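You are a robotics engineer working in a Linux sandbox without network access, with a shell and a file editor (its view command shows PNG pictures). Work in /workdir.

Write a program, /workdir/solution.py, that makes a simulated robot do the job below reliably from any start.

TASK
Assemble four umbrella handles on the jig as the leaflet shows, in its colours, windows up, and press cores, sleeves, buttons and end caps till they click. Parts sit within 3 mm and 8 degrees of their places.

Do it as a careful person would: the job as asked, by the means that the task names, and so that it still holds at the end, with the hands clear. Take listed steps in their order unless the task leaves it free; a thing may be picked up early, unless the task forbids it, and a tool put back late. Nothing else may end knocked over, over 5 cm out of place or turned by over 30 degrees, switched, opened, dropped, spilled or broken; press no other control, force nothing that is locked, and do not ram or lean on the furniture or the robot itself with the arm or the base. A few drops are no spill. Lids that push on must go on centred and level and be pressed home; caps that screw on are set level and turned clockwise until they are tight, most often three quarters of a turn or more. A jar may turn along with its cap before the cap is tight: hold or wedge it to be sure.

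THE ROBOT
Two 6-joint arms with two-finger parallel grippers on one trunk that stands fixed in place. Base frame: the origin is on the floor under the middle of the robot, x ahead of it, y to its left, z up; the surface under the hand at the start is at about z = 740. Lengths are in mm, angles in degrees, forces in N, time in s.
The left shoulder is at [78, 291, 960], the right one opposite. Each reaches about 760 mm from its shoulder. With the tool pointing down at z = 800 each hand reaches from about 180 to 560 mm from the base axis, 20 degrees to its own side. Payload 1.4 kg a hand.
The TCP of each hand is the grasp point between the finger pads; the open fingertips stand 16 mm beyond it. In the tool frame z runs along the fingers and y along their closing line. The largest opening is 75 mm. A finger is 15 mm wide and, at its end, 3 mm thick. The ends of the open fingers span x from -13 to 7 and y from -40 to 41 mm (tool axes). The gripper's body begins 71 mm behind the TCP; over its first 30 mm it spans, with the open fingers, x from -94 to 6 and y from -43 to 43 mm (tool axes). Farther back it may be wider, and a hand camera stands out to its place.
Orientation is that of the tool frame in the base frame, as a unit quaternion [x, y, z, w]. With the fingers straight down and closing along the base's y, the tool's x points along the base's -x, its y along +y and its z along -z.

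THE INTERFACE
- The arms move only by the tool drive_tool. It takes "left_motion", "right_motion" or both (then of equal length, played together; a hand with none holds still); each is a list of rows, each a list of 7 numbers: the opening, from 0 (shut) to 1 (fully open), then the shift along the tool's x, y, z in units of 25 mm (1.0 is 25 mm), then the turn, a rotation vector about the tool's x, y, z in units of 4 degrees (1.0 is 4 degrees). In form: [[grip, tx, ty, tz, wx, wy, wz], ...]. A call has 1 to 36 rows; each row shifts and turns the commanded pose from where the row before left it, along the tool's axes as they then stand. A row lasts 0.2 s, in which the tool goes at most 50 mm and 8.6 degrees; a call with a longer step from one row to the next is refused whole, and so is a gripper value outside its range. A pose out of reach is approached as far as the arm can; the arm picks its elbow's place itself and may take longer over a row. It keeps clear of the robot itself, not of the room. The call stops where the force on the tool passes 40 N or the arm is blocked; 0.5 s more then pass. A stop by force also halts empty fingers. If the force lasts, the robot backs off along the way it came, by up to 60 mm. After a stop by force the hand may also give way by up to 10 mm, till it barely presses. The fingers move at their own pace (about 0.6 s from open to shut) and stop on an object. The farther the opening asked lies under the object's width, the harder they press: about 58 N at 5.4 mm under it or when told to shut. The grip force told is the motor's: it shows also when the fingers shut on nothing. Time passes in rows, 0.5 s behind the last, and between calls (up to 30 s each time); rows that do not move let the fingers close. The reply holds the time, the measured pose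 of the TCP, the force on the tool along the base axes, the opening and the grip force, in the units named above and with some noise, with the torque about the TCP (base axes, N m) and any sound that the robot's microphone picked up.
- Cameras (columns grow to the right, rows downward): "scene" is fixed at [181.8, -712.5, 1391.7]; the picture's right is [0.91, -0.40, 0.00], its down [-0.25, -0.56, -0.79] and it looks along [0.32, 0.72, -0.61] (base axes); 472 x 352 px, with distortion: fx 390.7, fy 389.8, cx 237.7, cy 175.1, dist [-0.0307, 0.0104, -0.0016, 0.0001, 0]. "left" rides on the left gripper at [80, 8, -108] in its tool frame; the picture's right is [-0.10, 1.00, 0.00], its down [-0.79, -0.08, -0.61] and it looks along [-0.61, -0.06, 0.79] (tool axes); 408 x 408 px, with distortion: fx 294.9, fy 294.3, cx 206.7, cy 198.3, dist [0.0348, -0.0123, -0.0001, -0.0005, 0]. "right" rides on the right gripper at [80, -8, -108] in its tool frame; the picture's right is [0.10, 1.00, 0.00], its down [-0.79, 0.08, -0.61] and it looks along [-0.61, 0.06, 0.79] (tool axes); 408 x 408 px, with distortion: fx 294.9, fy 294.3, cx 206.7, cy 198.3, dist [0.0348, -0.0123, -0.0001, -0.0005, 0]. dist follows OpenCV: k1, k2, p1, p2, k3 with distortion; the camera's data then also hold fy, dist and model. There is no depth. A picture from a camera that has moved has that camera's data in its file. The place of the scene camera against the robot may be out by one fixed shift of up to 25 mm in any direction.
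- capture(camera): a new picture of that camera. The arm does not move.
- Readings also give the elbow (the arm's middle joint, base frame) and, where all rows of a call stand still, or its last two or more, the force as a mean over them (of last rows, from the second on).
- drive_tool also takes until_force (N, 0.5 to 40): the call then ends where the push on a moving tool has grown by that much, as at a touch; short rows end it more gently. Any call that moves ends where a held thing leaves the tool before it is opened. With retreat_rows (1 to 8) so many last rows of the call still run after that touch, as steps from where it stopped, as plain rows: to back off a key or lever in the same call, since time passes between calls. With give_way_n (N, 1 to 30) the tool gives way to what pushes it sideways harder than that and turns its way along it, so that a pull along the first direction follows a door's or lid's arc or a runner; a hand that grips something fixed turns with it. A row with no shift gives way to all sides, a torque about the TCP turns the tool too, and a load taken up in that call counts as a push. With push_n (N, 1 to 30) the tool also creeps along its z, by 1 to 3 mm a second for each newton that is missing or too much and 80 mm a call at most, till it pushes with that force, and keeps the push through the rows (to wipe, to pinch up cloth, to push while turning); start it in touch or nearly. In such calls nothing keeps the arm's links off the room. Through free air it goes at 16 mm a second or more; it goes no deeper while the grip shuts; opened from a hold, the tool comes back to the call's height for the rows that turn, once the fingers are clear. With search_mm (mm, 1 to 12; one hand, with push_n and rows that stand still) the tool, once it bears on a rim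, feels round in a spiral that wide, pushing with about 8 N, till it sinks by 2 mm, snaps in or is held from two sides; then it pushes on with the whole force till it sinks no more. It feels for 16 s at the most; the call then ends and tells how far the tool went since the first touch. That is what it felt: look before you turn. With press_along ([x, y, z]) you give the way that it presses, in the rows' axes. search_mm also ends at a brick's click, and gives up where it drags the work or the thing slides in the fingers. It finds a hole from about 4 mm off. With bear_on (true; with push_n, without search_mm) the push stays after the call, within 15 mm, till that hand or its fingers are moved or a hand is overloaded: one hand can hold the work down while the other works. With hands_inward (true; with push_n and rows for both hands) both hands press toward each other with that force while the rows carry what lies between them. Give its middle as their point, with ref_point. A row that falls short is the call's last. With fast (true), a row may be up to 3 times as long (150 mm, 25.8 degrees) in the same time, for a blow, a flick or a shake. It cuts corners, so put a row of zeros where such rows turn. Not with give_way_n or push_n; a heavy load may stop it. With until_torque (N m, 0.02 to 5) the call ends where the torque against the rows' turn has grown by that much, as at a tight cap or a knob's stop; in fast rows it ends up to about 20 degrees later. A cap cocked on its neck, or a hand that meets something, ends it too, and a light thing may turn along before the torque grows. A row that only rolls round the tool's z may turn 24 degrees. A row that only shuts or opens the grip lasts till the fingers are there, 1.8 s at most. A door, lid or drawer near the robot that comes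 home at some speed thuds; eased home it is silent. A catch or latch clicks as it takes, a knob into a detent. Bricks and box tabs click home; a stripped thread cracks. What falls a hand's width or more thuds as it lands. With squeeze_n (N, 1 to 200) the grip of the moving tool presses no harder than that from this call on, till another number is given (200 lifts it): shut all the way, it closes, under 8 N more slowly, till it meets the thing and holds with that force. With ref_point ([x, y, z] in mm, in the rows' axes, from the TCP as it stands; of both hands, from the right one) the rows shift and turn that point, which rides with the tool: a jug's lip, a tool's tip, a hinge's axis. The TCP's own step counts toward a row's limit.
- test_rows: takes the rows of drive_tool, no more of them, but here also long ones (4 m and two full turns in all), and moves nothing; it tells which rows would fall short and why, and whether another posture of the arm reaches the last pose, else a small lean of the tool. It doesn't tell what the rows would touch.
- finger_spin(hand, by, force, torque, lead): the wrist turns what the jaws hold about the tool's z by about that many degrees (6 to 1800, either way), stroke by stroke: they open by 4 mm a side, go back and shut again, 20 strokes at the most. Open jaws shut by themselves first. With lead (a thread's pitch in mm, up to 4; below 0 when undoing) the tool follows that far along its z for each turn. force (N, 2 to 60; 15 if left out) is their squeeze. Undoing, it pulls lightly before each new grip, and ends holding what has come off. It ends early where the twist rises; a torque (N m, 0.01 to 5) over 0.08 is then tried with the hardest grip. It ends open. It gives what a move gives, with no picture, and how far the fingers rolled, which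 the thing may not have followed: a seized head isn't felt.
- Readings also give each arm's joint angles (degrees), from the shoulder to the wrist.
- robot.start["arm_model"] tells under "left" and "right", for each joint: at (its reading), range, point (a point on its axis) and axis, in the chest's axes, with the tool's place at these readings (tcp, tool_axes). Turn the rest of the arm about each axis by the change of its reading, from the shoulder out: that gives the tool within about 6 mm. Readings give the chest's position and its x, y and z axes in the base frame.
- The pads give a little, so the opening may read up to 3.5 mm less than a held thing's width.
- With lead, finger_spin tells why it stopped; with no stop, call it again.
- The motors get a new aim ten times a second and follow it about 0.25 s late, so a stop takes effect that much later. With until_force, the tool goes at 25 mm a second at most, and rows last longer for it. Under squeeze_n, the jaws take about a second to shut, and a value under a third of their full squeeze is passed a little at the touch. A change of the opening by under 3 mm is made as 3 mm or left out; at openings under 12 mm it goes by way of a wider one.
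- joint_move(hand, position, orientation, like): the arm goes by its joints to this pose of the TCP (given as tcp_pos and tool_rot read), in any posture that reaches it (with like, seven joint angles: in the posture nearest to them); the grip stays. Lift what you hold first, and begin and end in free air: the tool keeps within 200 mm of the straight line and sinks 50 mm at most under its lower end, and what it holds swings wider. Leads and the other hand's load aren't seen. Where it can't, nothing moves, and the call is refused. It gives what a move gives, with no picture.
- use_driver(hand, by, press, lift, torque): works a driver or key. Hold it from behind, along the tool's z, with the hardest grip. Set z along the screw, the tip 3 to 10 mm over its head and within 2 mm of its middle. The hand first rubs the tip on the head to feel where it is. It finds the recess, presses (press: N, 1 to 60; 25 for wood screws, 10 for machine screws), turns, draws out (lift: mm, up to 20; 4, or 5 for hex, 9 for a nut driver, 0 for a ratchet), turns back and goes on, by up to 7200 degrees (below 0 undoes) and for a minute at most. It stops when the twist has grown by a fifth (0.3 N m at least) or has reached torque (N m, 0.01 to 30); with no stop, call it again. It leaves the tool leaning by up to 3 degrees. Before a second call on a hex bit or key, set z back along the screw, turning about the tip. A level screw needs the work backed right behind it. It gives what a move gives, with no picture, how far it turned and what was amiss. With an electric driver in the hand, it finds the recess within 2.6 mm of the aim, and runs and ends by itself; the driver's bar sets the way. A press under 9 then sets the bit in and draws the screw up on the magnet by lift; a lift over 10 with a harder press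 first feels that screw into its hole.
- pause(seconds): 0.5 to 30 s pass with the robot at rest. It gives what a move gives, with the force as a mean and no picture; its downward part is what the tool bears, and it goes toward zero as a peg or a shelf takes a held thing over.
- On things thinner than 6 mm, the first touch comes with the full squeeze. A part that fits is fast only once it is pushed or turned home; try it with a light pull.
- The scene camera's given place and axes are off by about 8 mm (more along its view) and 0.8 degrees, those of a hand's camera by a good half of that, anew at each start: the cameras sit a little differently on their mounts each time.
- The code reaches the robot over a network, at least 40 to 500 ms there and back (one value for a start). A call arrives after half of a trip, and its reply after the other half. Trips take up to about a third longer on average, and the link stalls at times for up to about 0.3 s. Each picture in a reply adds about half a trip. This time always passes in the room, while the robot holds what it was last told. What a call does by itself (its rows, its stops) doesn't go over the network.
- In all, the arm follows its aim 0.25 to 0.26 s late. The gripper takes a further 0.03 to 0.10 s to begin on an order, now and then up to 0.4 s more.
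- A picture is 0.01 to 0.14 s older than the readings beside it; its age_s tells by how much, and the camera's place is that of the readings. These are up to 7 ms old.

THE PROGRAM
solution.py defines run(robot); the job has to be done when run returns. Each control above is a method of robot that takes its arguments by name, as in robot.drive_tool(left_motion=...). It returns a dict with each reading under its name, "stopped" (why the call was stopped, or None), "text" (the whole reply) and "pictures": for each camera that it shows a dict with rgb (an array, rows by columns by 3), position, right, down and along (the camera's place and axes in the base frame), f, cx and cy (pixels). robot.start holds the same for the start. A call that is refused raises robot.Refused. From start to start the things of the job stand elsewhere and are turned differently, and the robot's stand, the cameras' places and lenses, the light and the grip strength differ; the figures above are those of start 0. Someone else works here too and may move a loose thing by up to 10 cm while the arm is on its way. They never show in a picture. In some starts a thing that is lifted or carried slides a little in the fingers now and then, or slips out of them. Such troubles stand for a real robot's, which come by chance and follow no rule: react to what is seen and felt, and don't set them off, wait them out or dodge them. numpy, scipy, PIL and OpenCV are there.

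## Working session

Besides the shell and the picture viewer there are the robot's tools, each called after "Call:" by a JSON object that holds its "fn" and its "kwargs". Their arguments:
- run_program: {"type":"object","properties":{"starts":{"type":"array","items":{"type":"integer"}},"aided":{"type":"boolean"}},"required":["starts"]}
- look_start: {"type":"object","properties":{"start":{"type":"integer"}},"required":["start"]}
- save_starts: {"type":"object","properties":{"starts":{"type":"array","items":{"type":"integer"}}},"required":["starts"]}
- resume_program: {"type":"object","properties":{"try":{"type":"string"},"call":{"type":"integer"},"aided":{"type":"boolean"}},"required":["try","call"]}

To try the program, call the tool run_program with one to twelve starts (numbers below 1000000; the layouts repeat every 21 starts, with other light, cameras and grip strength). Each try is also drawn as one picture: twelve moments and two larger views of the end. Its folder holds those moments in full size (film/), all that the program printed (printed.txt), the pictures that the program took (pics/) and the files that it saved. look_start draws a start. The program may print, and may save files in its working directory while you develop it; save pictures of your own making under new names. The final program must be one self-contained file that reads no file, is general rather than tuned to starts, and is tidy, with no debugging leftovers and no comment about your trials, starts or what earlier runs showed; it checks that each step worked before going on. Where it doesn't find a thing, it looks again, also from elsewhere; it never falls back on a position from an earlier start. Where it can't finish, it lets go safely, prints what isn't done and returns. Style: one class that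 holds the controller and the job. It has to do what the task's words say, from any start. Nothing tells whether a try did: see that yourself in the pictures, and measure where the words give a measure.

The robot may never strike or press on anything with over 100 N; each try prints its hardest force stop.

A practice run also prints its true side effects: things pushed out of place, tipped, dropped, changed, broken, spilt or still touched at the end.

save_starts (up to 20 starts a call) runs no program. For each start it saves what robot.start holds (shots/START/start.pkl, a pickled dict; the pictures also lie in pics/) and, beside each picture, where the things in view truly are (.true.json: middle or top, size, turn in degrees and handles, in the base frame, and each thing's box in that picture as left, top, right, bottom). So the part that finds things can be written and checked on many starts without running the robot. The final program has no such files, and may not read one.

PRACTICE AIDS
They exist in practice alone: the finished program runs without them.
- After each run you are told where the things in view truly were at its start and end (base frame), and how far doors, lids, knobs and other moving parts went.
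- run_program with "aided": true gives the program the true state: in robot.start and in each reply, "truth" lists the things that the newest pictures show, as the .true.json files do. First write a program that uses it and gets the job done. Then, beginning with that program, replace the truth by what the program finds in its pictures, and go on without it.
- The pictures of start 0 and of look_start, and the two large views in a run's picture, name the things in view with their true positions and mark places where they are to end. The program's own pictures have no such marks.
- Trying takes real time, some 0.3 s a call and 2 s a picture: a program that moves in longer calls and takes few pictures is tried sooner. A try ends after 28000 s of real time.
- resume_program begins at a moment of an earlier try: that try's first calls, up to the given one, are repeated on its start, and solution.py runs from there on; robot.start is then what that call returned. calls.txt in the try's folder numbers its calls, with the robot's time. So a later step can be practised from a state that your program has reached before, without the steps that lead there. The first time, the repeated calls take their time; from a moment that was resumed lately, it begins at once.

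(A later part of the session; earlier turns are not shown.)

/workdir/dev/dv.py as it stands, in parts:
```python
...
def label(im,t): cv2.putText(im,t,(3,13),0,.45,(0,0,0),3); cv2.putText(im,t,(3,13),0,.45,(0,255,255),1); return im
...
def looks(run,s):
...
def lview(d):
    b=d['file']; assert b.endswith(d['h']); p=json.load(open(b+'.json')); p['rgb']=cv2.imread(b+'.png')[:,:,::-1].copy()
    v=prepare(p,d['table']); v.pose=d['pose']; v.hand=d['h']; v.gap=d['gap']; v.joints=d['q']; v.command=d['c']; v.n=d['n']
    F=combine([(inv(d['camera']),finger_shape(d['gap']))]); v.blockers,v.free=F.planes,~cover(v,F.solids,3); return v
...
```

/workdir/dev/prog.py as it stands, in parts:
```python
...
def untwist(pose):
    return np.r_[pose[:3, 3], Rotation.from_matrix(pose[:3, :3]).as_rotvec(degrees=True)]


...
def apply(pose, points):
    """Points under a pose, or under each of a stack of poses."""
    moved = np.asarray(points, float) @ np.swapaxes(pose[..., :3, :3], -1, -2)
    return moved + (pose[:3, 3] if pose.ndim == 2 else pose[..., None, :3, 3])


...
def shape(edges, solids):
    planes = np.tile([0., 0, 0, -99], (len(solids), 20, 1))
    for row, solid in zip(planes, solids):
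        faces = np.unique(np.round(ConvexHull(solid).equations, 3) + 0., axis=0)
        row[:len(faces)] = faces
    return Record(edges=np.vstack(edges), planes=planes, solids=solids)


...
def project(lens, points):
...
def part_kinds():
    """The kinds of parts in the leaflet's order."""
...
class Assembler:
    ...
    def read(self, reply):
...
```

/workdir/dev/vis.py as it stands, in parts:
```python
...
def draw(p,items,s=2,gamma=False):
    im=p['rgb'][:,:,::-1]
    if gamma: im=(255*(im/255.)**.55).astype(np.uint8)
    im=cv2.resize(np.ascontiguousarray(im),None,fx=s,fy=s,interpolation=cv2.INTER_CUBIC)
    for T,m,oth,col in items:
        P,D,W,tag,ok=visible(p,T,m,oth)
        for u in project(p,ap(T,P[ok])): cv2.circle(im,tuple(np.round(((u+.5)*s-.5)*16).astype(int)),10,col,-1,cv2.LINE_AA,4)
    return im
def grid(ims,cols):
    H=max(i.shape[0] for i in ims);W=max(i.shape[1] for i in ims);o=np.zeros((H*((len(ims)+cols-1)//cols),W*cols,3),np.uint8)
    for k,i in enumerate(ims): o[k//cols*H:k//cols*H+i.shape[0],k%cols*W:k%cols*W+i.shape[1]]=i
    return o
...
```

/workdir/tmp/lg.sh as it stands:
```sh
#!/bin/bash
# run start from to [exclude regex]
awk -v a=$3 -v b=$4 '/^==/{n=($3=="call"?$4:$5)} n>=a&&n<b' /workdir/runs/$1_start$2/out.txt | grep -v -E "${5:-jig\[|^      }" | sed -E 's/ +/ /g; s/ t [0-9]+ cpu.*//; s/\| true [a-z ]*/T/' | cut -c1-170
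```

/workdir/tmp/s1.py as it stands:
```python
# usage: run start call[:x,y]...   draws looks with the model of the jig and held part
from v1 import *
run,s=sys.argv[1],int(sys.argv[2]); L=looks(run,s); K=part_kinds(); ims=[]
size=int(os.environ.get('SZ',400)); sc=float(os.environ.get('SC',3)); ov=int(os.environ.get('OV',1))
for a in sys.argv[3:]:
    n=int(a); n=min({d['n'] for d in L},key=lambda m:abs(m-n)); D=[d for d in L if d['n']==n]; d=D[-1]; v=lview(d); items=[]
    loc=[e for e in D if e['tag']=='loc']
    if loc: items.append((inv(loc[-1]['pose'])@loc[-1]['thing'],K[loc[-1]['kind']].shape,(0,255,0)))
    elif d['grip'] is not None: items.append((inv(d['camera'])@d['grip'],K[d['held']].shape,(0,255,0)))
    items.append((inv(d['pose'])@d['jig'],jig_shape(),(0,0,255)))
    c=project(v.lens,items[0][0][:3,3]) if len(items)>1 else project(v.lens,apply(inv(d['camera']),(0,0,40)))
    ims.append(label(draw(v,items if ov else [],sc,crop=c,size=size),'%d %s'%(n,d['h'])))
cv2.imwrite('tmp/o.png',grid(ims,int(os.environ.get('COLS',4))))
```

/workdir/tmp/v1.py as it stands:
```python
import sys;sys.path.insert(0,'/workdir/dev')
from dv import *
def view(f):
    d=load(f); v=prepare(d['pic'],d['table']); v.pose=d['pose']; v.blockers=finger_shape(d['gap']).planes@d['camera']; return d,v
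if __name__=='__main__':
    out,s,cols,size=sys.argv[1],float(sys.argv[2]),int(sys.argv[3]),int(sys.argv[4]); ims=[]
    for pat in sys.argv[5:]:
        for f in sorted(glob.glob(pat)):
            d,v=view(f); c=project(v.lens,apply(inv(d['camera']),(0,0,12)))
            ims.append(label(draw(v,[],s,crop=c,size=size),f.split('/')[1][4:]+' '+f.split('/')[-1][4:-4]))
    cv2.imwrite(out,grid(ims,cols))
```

```bash
cd /workdir && cat src/g_plan.py
```

```text
    # ------------------------------------------------------------------------------ choosing grasps

    def seat(self, kind, slot, back=0.):
        return self.jig @ shift(y=PEGS[slot]) @ shift(*(kind.seat - back * kind.way))

    def raised(self, hand, poses, *heights):
        """Tool poses on the way up from poses: between the fingers, away from the jig's wall, and leaning as the reach asks."""
        x, y, z = np.moveaxis(apply(inv(self.jig) @ shift(-8), poses[..., :3, 3]), -1, 0)
        side, closing, back = np.sign(x) * ((np.abs(x) < 55) & (np.abs(y) < 180) & (z < -5)), poses[..., :3, 1], -poses[..., :3, 2]
        ways = np.multiply.outer(side, (.2, 0, 0)) + (0, 0, 1)
        ways -= closing * (closing * ways).sum(-1, keepdims=True)
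        hinges = np.cross(unit((poses - base_of(hand))[..., :3, 3] * (1, 1, 0)), (0, 0, 1))

        def lifted(height, lean):
            result = poses.copy()
            result[..., :3, :3] = Rotation.from_rotvec(hinges * lean * height / 800).as_matrix() @ poses[..., :3, :3]
            result[..., :3, 3] += height * ways / np.maximum(ways[..., 2:], .4)
            return result

        rooms = np.array([self.angles(hand, lifted(55, lean))[1] for lean in range(4)])
        straight = (rooms.max(0) < -1) | (side * back[..., 0] > .2)
        ways, leans = np.where(straight[..., None], back, ways), np.argmax(np.minimum(rooms, 8), 0) * ~straight
        return [lifted(height, leans[..., None]) for height in heights]

    def crowding(self, hand, poses, openings, scene):
        """The cost of how near to other things the hand comes at poses and on its way down to them."""
        skins, worst = hand_points(np.broadcast_to(openings, len(poses))), np.full(len(poses), 9.)
        for stage in self.raised(hand, poses, 0, 11, 24, 37, 50):
            free = worst >= -2
            if free.any():
                points = skins[free] @ np.swapaxes(stage[free, :3, :3], 1, 2) + stage[free, None, :3, 3]
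                gaps = distance(points, scene) - np.minimum(.05 * (16 - SKIN[:, 2]), 5)
                worst[free] = np.minimum(worst[free], gaps.min(1))
        return np.where(worst < -2, np.inf, .3 * np.maximum(0, 3.5 - worst) ** 2 + 6 * np.maximum(0, -worst))

    def awkwardness(self, hand, poses):
        """The cost of tool poses for an arm: near its limits, the trunk or the room's wall, or leaning sideways."""
        low = headroom(poses) < TABLE
        costs, possible = np.full(low.shape, np.inf), ~low & (poses[..., 2, 2] < -.4) & (np.abs(poses[..., 2, 1]) < .62)
        poses = poses[possible]
        backed = [self.angles(hand, pose)[1] for pose in (poses, shift(z=45) @ poses, poses @ shift(z=-50))]
        room = np.minimum(backed[0], np.maximum(backed[1] + 4, backed[2] + 2))
        camera, body = poses @ (80, 0, -108, 1), poses @ (-38, 0, -53, 1)
        gaps = [norm(np.maximum(centre[:, [0, 2]] - TRUNK_EDGE, 0), axis=1) - radius for centre, radius in ((camera, 29), (body, 77))]
        wrist = (poses @ (-44, 0, -240, 1))[:, :2]
        forearm = wrist + 135 * unit(wrist - base_of(hand)[:2, 3])
        gaps += [self.jig[1, 3] + TABLE_SIDE + 8 - y for y in (forearm[:, 1], camera[:, 1] + 45, body[:, 1] + 75)]
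        gap = np.min(gaps + [norm(camera[:, :2] - base_of(hand)[:2, 3], axis=1) - 100], axis=0)
        cost = (np.maximum(14 - room, 0) / 8) ** 2 + (np.maximum(30 - gap, 0) / 10) ** 2 + (poses[:, 2, 1] / .33) ** 2
        costs[possible] = np.where((room < 1) | (gap < 8), np.inf, cost)
        return costs

    def distrust(self, poses):
        """The cost of tool poses that are like those of grasps which came to nothing."""
        return sum(8 * np.exp(-(((poses - failure)[:, :3] / (.4, .4, .4, 15)) ** 2).sum((1, 2))) for failure in self.failures)

    def blindness(self, hand, poses, place):
        """The cost of tool poses from which the jig's wall hides a place."""
        wall = self.work.planes[:1] @ inv(self.jig) @ shift(*place)
        return 2 * hidden((poses @ self.arms[hand].camera)[:, :3, 3] - place, wall, 0)

    def weakness(self, hand, kind, poses):
        """The cost of tool poses in which the wrist could hardly press a part home."""
        axes = self.axes(kind)
        return np.array([max(0, 31 - self.strongest(hand, joints, axes, .3) @ axes[0]) / 2 for joints in self.angles(hand, poses)[0]])

    def plan(self, thing, grasps, targets, extra=0.):
        """The cheapest of some grasps that takes a thing to one of the target poses, or None."""
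        scene, best, limit = self.surroundings(thing), None, 60.
        for hand, symmetry in product(HANDS, grasps.symmetries[:thing.sides]):
            start = thing.pose @ symmetry
            poses = start @ grasps.poses
            costs = grasps.costs + self.awkwardness(hand, poses) + self.distrust(poses) + self.blindness(hand, poses, start[:3, 3])
            if grasps is self.kinds['cap'].fitting:
                costs += self.weakness(hand, thing.kind, targets[0] @ grasps.poses)
            for batch in np.array_split(np.argsort(costs), len(costs) // 200 + 1):
                batch = batch[costs[batch] + np.min(extra) < limit]
                if not len(batch):
                    break
                crowding = np.array([self.crowding(hand, poses[batch], grasps.widths[batch] + play, scene) + (14 - play) / 5
                                     for play in (14, 8)])
                for cost, narrow, number in sorted(zip(costs[batch] + crowding.min(0), crowding.argmin(0), batch)):
                    if cost + np.min(extra) >= limit:
                        break
                    ends, width = targets @ grasps.poses[number], grasps.widths[number]
                    totals = cost + self.awkwardness(hand, ends) + extra
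                    rows = np.argsort(totals)[:3]
                    if totals[rows[0]] < limit:
                        total = (totals[rows] + self.crowding(hand, shift(z=4) @ ends[rows], width + 8, scene)).min()
                        if total < limit:
                            limit, best = total - .1, Record(cost=total, hand=hand, symmetry=symmetry, start=start, width=width,
                                                             grasp=grasps.poses[number], opening=width + 14 - 6 * narrow)
        return best

    def in_the_way(self, place, margin=0.):
        """Whether a place is where the handles will be, or behind them."""
        x, y, _ = apply(inv(self.jig), place)
        return -122 - margin < x < 140 and abs(y) < 160 + margin

    def shortlist(self, thing, places, rest, grasps, goals, extra):
        """The best poses for a part that lies so at one of some places, with the cost of taking it on to a goal."""
        poses = np.array([shift(*place[:2], TABLE) @ turn('z', yaw) @ rest for place in places for yaw in range(-180, 180, 15)])
        onward, luck = np.full(len(poses), 30.), self.chance.uniform(0, 2, len(poses))
        for hand in HANDS:
            costs, tools, widths = np.full(len(poses), 30.), poses.copy(), np.zeros(len(poses))
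            for symmetry in grasps.symmetries[:thing.sides or 4]:
                holds = rest @ symmetry @ grasps.poses
                usable = np.flatnonzero((holds[:, 2, 2] < -.62) & (np.abs(holds[:, 2, 1]) < .4) & (headroom(holds) > 1.5))
                ends = (self.awkwardness(hand, goals[:, None] @ grasps.poses[usable]) + extra[:, None]).min(0)
                for cost, number in sorted(zip(grasps.costs[usable] + ends, usable))[:6]:
                    if cost < costs.min() + 3:
                        starts = poses @ symmetry @ grasps.poses[number]
                        totals = cost + self.awkwardness(hand, starts)
                        better = totals < costs
                        costs[better], tools[better], widths[better] = totals[better], starts[better], grasps.widths[number]
            best = np.argsort(costs + luck)[:200]
            crowding = self.crowding(hand, tools[best], widths[best] + 14, self.surroundings(thing))
            onward[best] = np.minimum(onward[best], costs[best] + np.clip(crowding - crowding.min(initial=6), 0, 8))
        best = np.argsort(onward + luck)[:150]
        return poses[best], onward[best]

    def stopovers(self, thing, slot):
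        """Poses on the bare table for a thing, and the cost of going on from each: upright ones, then ones as it lies now.

        A round part that has rolled is turned back by steps, and a button that lies upside down is put on its side first.
        """
        kind, scene = thing.kind, self.surroundings(thing)
        room = 3 * cv2.distanceTransform(np.pad(self.bare, 1), cv2.DIST_L2, 3)[1:-1, 1:-1]
        need = 26 + .45 * np.sqrt(kind.area[1])
        ring = need * np.vstack([arc(0, radius, count=12)[:, [1, 2, 0]] for radius in (.3, .65, 1)])
        places = [place for place in CELLS[:150:9, ::9][room[:150:9, ::9] > .7 * need]
                  if place[1] < self.jig[1, 3] + TABLE_SIDE - 170 and not self.in_the_way(place, need - 15)
                  and distance(place + ring, scene).min() > 4]
        if not places:
            raise RuntimeError('there is no room on the table')
        poses, onward = self.shortlist(thing, places, kind.rests[0], kind.fitting, self.seat(kind, slot, kind.short)[None], np.zeros(1))
        targets = np.vstack([poses @ inv(kind.rests[0]) @ tilt for tilt in kind.tilts])
        extra = np.concatenate([onward] + [onward + 3] * (len(kind.tilts) - 1))
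        rest = grounded(kind.shape, frame(thing.pose[:3, :3]))
        upright = max((rest @ symmetry)[2, 2] for symmetry in kind.grasps.symmetries[:thing.sides])
        if kind.round and upright < .8:
            roll = np.degrees(np.arctan2(rest[2, 1], rest[2, 2]))
            return (poses @ turn('x', roll - 38 * np.sign(roll)), onward), None
        if kind.round or upright > .95:
            return (targets, extra), (poses @ turn('x', 180 * (rest[2, 2] < 0)), onward)
        if upright < -.9:
            side, tipped = (grounded(kind.shape, turn('x', angle)) for angle in (90, 110))
            targets, extra = self.shortlist(thing, places, side, kind.grasps, targets[::5], extra[::5])
            targets = targets @ inv(side) @ tipped
        poses, onward = self.shortlist(thing, places, rest, kind.grasps, targets[::5], extra[::5])
        return (np.vstack([targets, poses]), np.r_[extra, onward + 5]), (poses, onward + 5)

    def plan_stopover(self, thing, slot):
        """The best way to put a thing down elsewhere: a plan or None, with its targets and their costs."""
        square, rough = self.stopovers(thing, slot)
        options = [(self.plan(thing, thing.kind.grasps, *square), *square)]
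        if not thing.kind.round and not (options[0][0] and options[0][0].cost < rough[1].min() + 9):
            grasps = grasp_set(rough_grasps(thing.kind.shape, thing.pose), [np.eye(4)])
            options.append((self.plan(thing, grasps, *rough), *rough))
        return min(options, key=lambda option: option[0].cost if option[0] else np.inf)
```

```bash
cd /workdir && bash tmp/lg.sh 028 78 77 124 | cut -c1-150 | head -30; bash tmp/lg.sh 028 78 176 295 'jig\[|^      ' | cut -c1-130 | head -26; bash tmp/lg.sh 028 78 452 483 | cut -c1-170 | head -8;  bash tmp/lg.sh 028 78 1076 1129 | cut -c1-150 | tail -14
```

```text
== clear call 77
 inspect[77+4] white button (512 112 752) yaw -166 tilt 1 s0.85 -> (511 114 752) yaw -176 tilt 2 s0.85 T(511 114 752) yaw 4.0 tilt 0
 stage? white button (511 114 752) yaw -176 tilt 2 s0.85 direct None
 pick[81] left cost 3.5 w 11.2 open 25.2 [ 7.4 -0. 13.5 64.5 -0. 168. ] tool [ 0. -41. 4.]
 locate[83] button True [ 0.7 0.38 0.06 -0.69 0.26 -3.67] T(511 114 752) yaw 4.0 tilt 0
 locate[85] button True [-0.2 -0. -0.22 -0.58 1. -0.23] T(511 114 752) yaw 4.0 tilt 0
 locate[87] button True [-1.29 -0.08 -0.25 0.54 1.03 0.23] T(511 114 752) yaw 4.0 tilt 0
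 settle 0.69 in 4 
 grip[95] gap 10.4 Q 0.73 [ 0.85 -0.1 -0.1 -0.08 -0.51 0.12] 
 settle 0.94 in 0 
 STAGED white button (414 333 744) yaw -120 tilt 0 s0.85 call 101
 inspect[101+4] black button (512 217 752) yaw -89 tilt 4 s0.99 -> (511 216 752) yaw -91 tilt 3 s0.92 T(511 216 752) yaw 90.0 tilt 0
 stage? black button (511 216 752) yaw -91 tilt 3 s0.92 direct None
 pick[105] left cost 12.8 w 18.5 open 26.5 [ 4.4 -10.9 10.9 48.1 -30.2 101.9] tool [ 8. -47. 19.]
 locate[107] button True [ 0.14 -0.27 0.18 -1.28 0.58 1.28] T(511 216 752) yaw 90.0 tilt 0
 locate[109] button True [ 0.17 -0.33 0.48 0.96 0.86 0.67] T(511 216 752) yaw 90.0 tilt 0
 locate[111] button True [-0.64 1.12 -0.87 -0.2 0.61 0.46] T(511 216 752) yaw 90.0 tilt 0
 settle 0.89 in 3 
 grip[118] gap 17.6 Q 0.76 [-0.29 0.41 -0.33 -1.9 -0.68 -0.07] 
 settle 0.73 in 0 
 [121] REPLY stopped in row 3 (left hand): the held thing left the tool; the commanded pose is now the measured one
Trying again: the arm met something on its way
 in steer < move < put_down < shift_aside < clear_jig < persist call 121
== core 1 call 176
 inspect[176+5] black core (353 -174 766) yaw 1 tilt 2 s0.93 -> (361 -175 766) yaw 4 tilt 8 s0.71 T(357 -175 767) yaw -178.0 tilt 
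 pick[181] left cost 2.2 w 33.2 open 47.2 [ 1.7 0. 2.8 0. -42. 0. ] tool [ 0. -35. 5.]
 locate[184] core True [-4.14 -0.24 2.66 1.05 2.21 -1.78] T(357 -175 767) yaw -178.0 tilt 90
 locate[186] core True [-1.19 0.4 0.82 0.76 -1.34 -0.17] T(357 -175 767) yaw -178.0 tilt 90
 locate[188] core True [ 0.12 -0.54 -1.58 -0.83 0.24 -0.84] T(357 -175 767) yaw -178.0 tilt 90
 settle 1.72 in 6 
 grip[197] gap 33.1 Q 0.46 [ 1.6 0.09 -0.15 0.11 0.77 -0.21] 
 mount[197]
 grip[199] gap 33.1 Q 0.48 [ 1.44 0.18 -0.09 -0.13 0.64 -0.22] 
 grip[202] gap 33.1 Q 0.50 [ 1.12 0.15 -0.02 -0.29 0.72 -0.03] 
 grip[204] gap 33.1 Q 0.49 [ 1.12 0.17 -0.04 -0.21 0.71 -0.14] 
 settle 1.48 in 4 
 grip[209] gap 33.1 Q 0.49 [ 1.26 0.16 -0.03 -0.27 0.69 0.01] 
 settle 1.55 in 4 
 slide 11.3 (-0.5 0.7) r[-1. 0.6 -0.3] -> 8.8 (-0.1 -2.9) r[-0.6 1.3 -0.5]
 nudge (2.2, 1.3) 8.8 (0.4 -3.5) r[-0.6 1.5 -0.5]
 grip[217] gap 33.1 Q 0.50 [ 1.41 0.17 -0.03 -0.18 0.81 -0.09] 
 settle 1.03 in 4 
 slide 10.9 (-0.2 1.5) r[ 1.2 -0.8 0.3] -> 8.9 (0.4 -2.6) r[1.6 0.3 0. ]
 nudge (2.2, 1.3) 9.1 (1.1 -2.8) r[1.7 0.4 0. ]
 grip[225] gap 33.1 Q 0.50 [ 1.16 0.2 -0.02 -0.26 0.67 -0.14] 
 settle 0.95 in 0 
 slide 11.2 (-0.1 1.9) r[-0.2 -0.2 -0.1] -> 9.8 (0.1 -1.9) r[ 0.2 0.9 -0.3]
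 nudge (2.2, 1.3) 10.2 (0.2 -2.0) r[ 0.2 1.1 -0.4]
 grip[229] gap 33.1 Q 0.50 [ 1.37 0.18 -0.06 -0.11 0.68 -0.18] 
== catch 1 call 452
 [456] REPLY right hand out of reach, approached as far as the arm can: row 12 (row 12: the arm would meet the robot's body; short by 4.0 mm and 7.0 degrees)
Trying again: the arm met something on its way
 in steer < move < travel < look_at < inspect < fit_part < persist call 456
== catch 1 call 458
 inspect[458+6] beige catch (595 -330 753) yaw 85 tilt 2 s0.85 -> (597 -329 753) yaw 87 tilt 1 s0.91 T(598 -330 753) yaw 87.0 tilt 0
 stage? beige catch (597 -329 753) yaw 87 tilt 1 s0.91 direct None
 pick[464] right cost 0.0 w 17.2 open 31.2 [ 0. 2.6 19.7 -14.1 -14.1 -89.2] tool [ 0. -18. -3.]
 grip[1099] gap 10.1 Q 0.61 [-0.2 -0.25 -0.87 -0.06 -0.2 0.21] 
 grip[1101] gap 10.1 Q 0.64 [-0.32 -0.18 -1. -0.16 -0.27 0.24] 
 slide 8.0 (-12.2 -0.2) r[-0.1 -0.2 -0.1] -> 3.5 (-12.2 -0.6) r[-0.2 -0.3 0. ]
 touch -0.50
 slide 3.9 (-12.6 -0.6) r[-0.2 -0.3 0. ] -> 8.8 (-11.2 -0.4) r[-0.2 -0.3 0.1]
 grip[1106] gap 10.4 Q 0.62 [-0.02 -0. -0.03 -0.06 -0.19 0.08] 
 settle 2.03 in 4 [-0.58 0.82 -0.16 0.78 0.75 0.04]
 grip[1111] gap 10.4 Q 0.66 [ -1.75 -0.23 3.22 -0.9 -13.52 1.11] SLID
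 settle 5.14 in 4 [-1.68 -0.54 -2.29 -3.86 8.75 -0.71]
 slide 8.5 (1.3 0.4) r[ 3.9 -8.7 0.7] -> 8.5 (0.7 1.4) r[ 3.9 -8.7 0.7]
 nudge (2.2, 1.3) 8.3 (-0.1 2.7) r[ 3.9 -8.7 0.9]
Trying again: a pose is out of reach
 in route < move < enter < mount < fit_part < persist call 1117
 settle 1.40 in 2 
```

```bash
cd /workdir && bash tmp/lg.sh 028 78 176 332 'jig\[|^      |grip|settle|nudge|locate' | cut -c1-130 | sed -n 5,32p;  SC=2.2 SZ=400 COLS=4 python tmp/s1.py 028 78 188 197 209 225 306 312 316 320
```

```text
 slide 11.3 (-0.5 0.7) r[-1. 0.6 -0.3] -> 8.8 (-0.1 -2.9) r[-0.6 1.3 -0.5]
 slide 10.9 (-0.2 1.5) r[ 1.2 -0.8 0.3] -> 8.9 (0.4 -2.6) r[1.6 0.3 0. ]
 slide 11.2 (-0.1 1.9) r[-0.2 -0.2 -0.1] -> 9.8 (0.1 -1.9) r[ 0.2 0.9 -0.3]
 slide 11.6 (-0.1 3.5) r[-0.3 -0.5 0.4] -> 9.6 (-1.3 1.1) r[0. 0.5 0.1]
 slide 13.2 (0.6 2.6) r[ 0.3 -0.1 -0.4] -> 9.9 (1.1 -0.5) r[ 0.5 1.1 -0.6]
 slide 12.5 (0.0 3.5) r[-0.7 -0.1 -0.2] -> 9.8 (-0.8 -0.5) r[-0.4 1.1 -0.7]
 slide 12.7 (0.5 4.0) r[-0.2 0.1 0.3] -> 10.0 (0.4 0.5) r[ 0.2 1.4 -0.2]
 slide 12.5 (1.0 4.0) r[-0.7 -0.1 -0.3] -> 10.0 (0.7 2.1) r[-0.4 0.9 -0.7]
 slide 13.8 (0.1 3.2) r[-1. 0.1 -0.7] -> 10.2 (-0.6 -0.2) r[-0.6 1.4 -1.2]
 slide 13.8 (0.3 3.8) r[-0.7 0.6 -0.1] -> 9.8 (-0.8 1.9) r[-0.5 1.8 -0.7]
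 slide 12.4 (1.3 3.4) r[-0.6 -0.2 -0.2] -> 9.9 (0.2 0.7) r[-0.5 1. -0.7]
 slide 13.5 (2.8 3.2) r[-0.2 -0.1 -0.3] -> 9.8 (0.9 1.2) r[-0.2 1. -0.9]
Trying again: the core does not go in
 in enter < mount < fit_part < persist call 285
== core 1 call 295
 inspect[295+5] black core (359 143 758) yaw -105 tilt 0 s0.71 -> (365 141 756) yaw -104 tilt 16 s0.76 T(363 137 757) yaw -16.0 ti
 pick[300] left cost 1.3 w 33.2 open 47.2 [ 4.1 -1.1 6. 10. -12. -1. ] tool [ -15. -3. -102.]
 mount[312]
 slide 12.2 (-0.2 0.6) r[-0.1 -0. 0.1] -> 5.4 (0.4 1.0) r[-0.2 0.1 0.4]
 entered[322] [0. 0.25]
 slide 5.4 (0.4 1.0) r[-0.2 0.1 0.4] -> 2.1 (0.0 0.9) r[ 0.1 0.6 -0.2]
 [328] REPLY heard: snap
 press[329] True at [21.26 -0. 0. ] of 21.3 [ 2.23 0.37 -0.21]
 MOUNTED core 1 clicks 2
```

View /workdir/tmp/o.png

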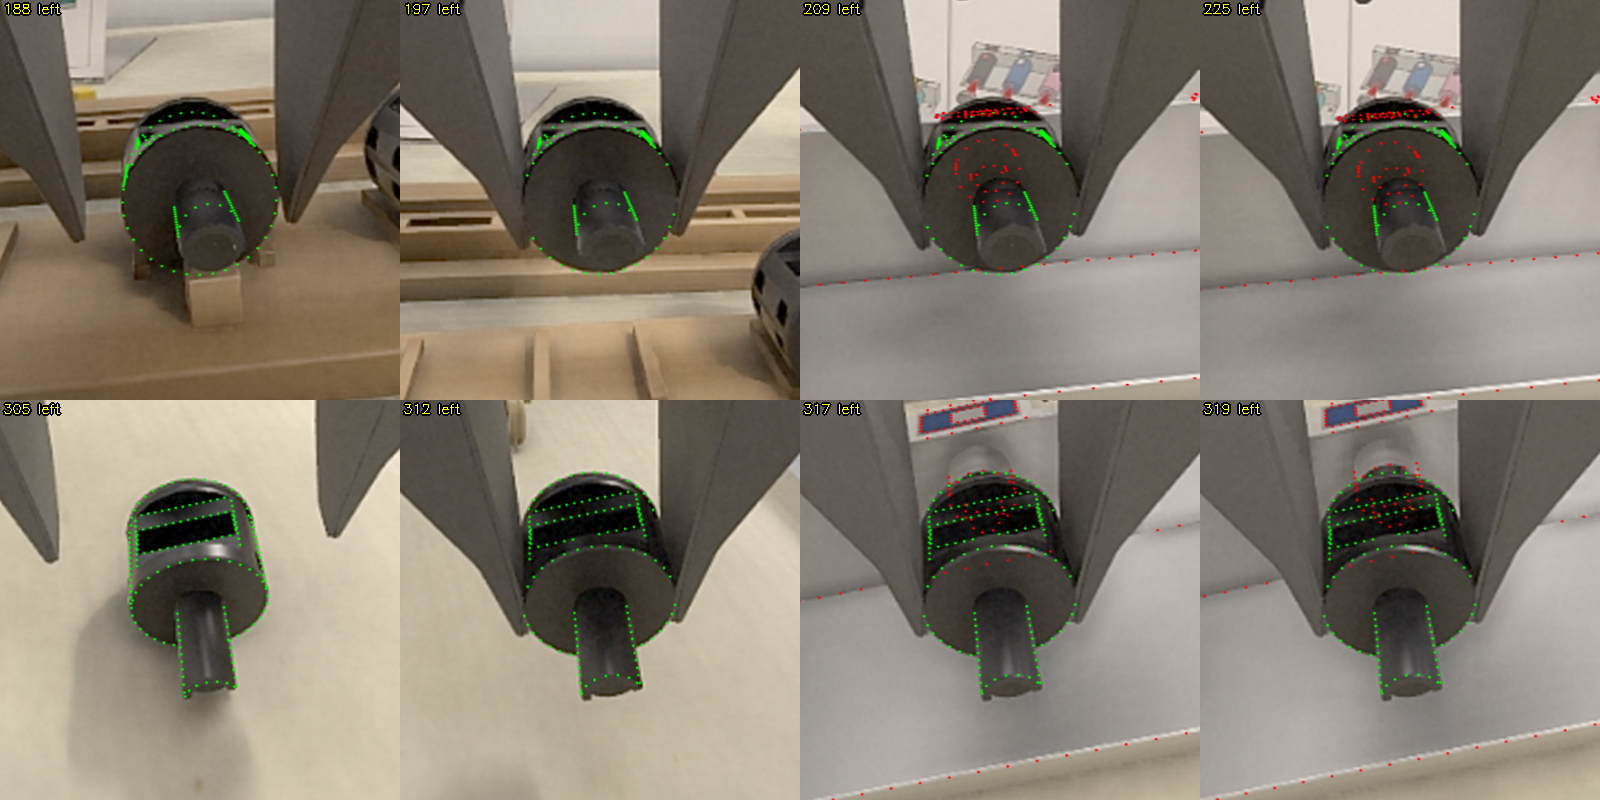

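```bash
cd /workdir && cat > tmp/k2.py <<'E'
from v1 import *
import re
K=part_kinds(); ims=[]
for d0 in sorted(glob.glob('runs/%s_start*'%sys.argv[1])):
    s=d0.split('start')[1]; ns=[int(m) for m in re.findall(r'grip\[(\d+)\].*SLID',open(d0+'/out.txt').read())]
    if not ns: continue
    L=looks(sys.argv[1],s)
    for n in ns:
        a,b=[[d for d in L if d['n']==n and d['tag']==t][0] for t in('look','grip')]; v=lview(b); k=K[b['held']]
        box=[np.sort(project(v.lens,apply(inv(d['camera'])@d['grip'],np.vstack(k.shape.solids))),axis=0)[[0,-1]] for d in(a,b)]
        print(s,n,k.name,'%.1f'%np.abs(box[0]-box[1]).max(),untwist(inv(a['grip'])@b['grip']).round(1))
        ims.append(label(draw(v,[(inv(d['camera'])@d['grip'],k.shape,c) for d,c in((a,(0,255,0)),(b,(0,0,255)))],4 if not k.round else 2,size=260),'%s %d'%(s,n)))
cv2.imwrite('tmp/o.png',grid(ims,6))
E
python tmp/k2.py 028
```

```text
63 899 button 1.9 [-1.  -0.7  1.4 -0.3 -1.   0.2]
63 1009 button 1.4 [-2.3  0.1  2.1  1.5  0.  -0. ]
63 1135 button 2.0 [-3.4  0.4  3.7  0.7 -4.3 -0.2]
63 1324 button 2.0 [-1.6 -0.1  2.8 -0.8  5.1  0.5]
63 1514 button 1.9 [-1.8  0.1  2.8 -0.1  5.8  0.1]
63 1645 button 1.7 [-0.2  0.1  1.  -0.6 -4.6  0.1]
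64 727 button 3.1 [-1.9  0.4 -0.2  0.5  1.4 -0.6]
65 757 button 4.5 [-5.   0.7  2.7  0.7 -0.7 -1.1]
65 764 button 1.5 [ 0.   0.4  1.   0.9 -0.5 -1.3]
65 878 button 1.9 [ 0.9  0.2  0.3  0.4 -1.3  0.1]
67 288 catch 3.3 [-1.3 -0.1 -0.9 -0.6  0.5  0.4]
67 1102 button 0.5 [ 1.   0.2 -1.1 -0.1 -2.2  0.1]
68 1010 cap 5.3 [ 0.2 -0.1 -2.9  0.  -3.4  0.2]
72 1068 button 1.5 [-0.   0.7 -0.1  0.  -5.  -0.8]
72 1117 button 1.6 [-5.6 -0.7  6.9  0.3 10.2 -0.4]
72 1122 button 3.3 [-1.1  0.5  2.7  0.4 -0.7 -0.2]
72 1259 button 1.2 [ 0.3 -0.5 -0.1 -0.2  2.   0.6]
76 999 button 4.2 [-2.5 -0.   0.4 -0.8  8.3  0.8]
77 1094 button 2.5 [-2.5 -0.6  0.9 -0.8  3.9  1.1]
77 1098 button 0.7 [-3.6 -0.6  3.  -1.1  0.7  0.4]
77 1244 button 3.2 [-1.5 -0.7 -0.7 -0.5  0.3  1.1]
78 1111 button 4.9 [ -1.7  -0.2   3.3  -0.9 -13.3   1. ]
79 889 button 2.8 [-4.4 -0.3  5.4  0.4 -4.3 -0.1]
81 120 button 5.5 [ 3.3 -1.2 -0.2 -0.7  5.1  3.2]
```

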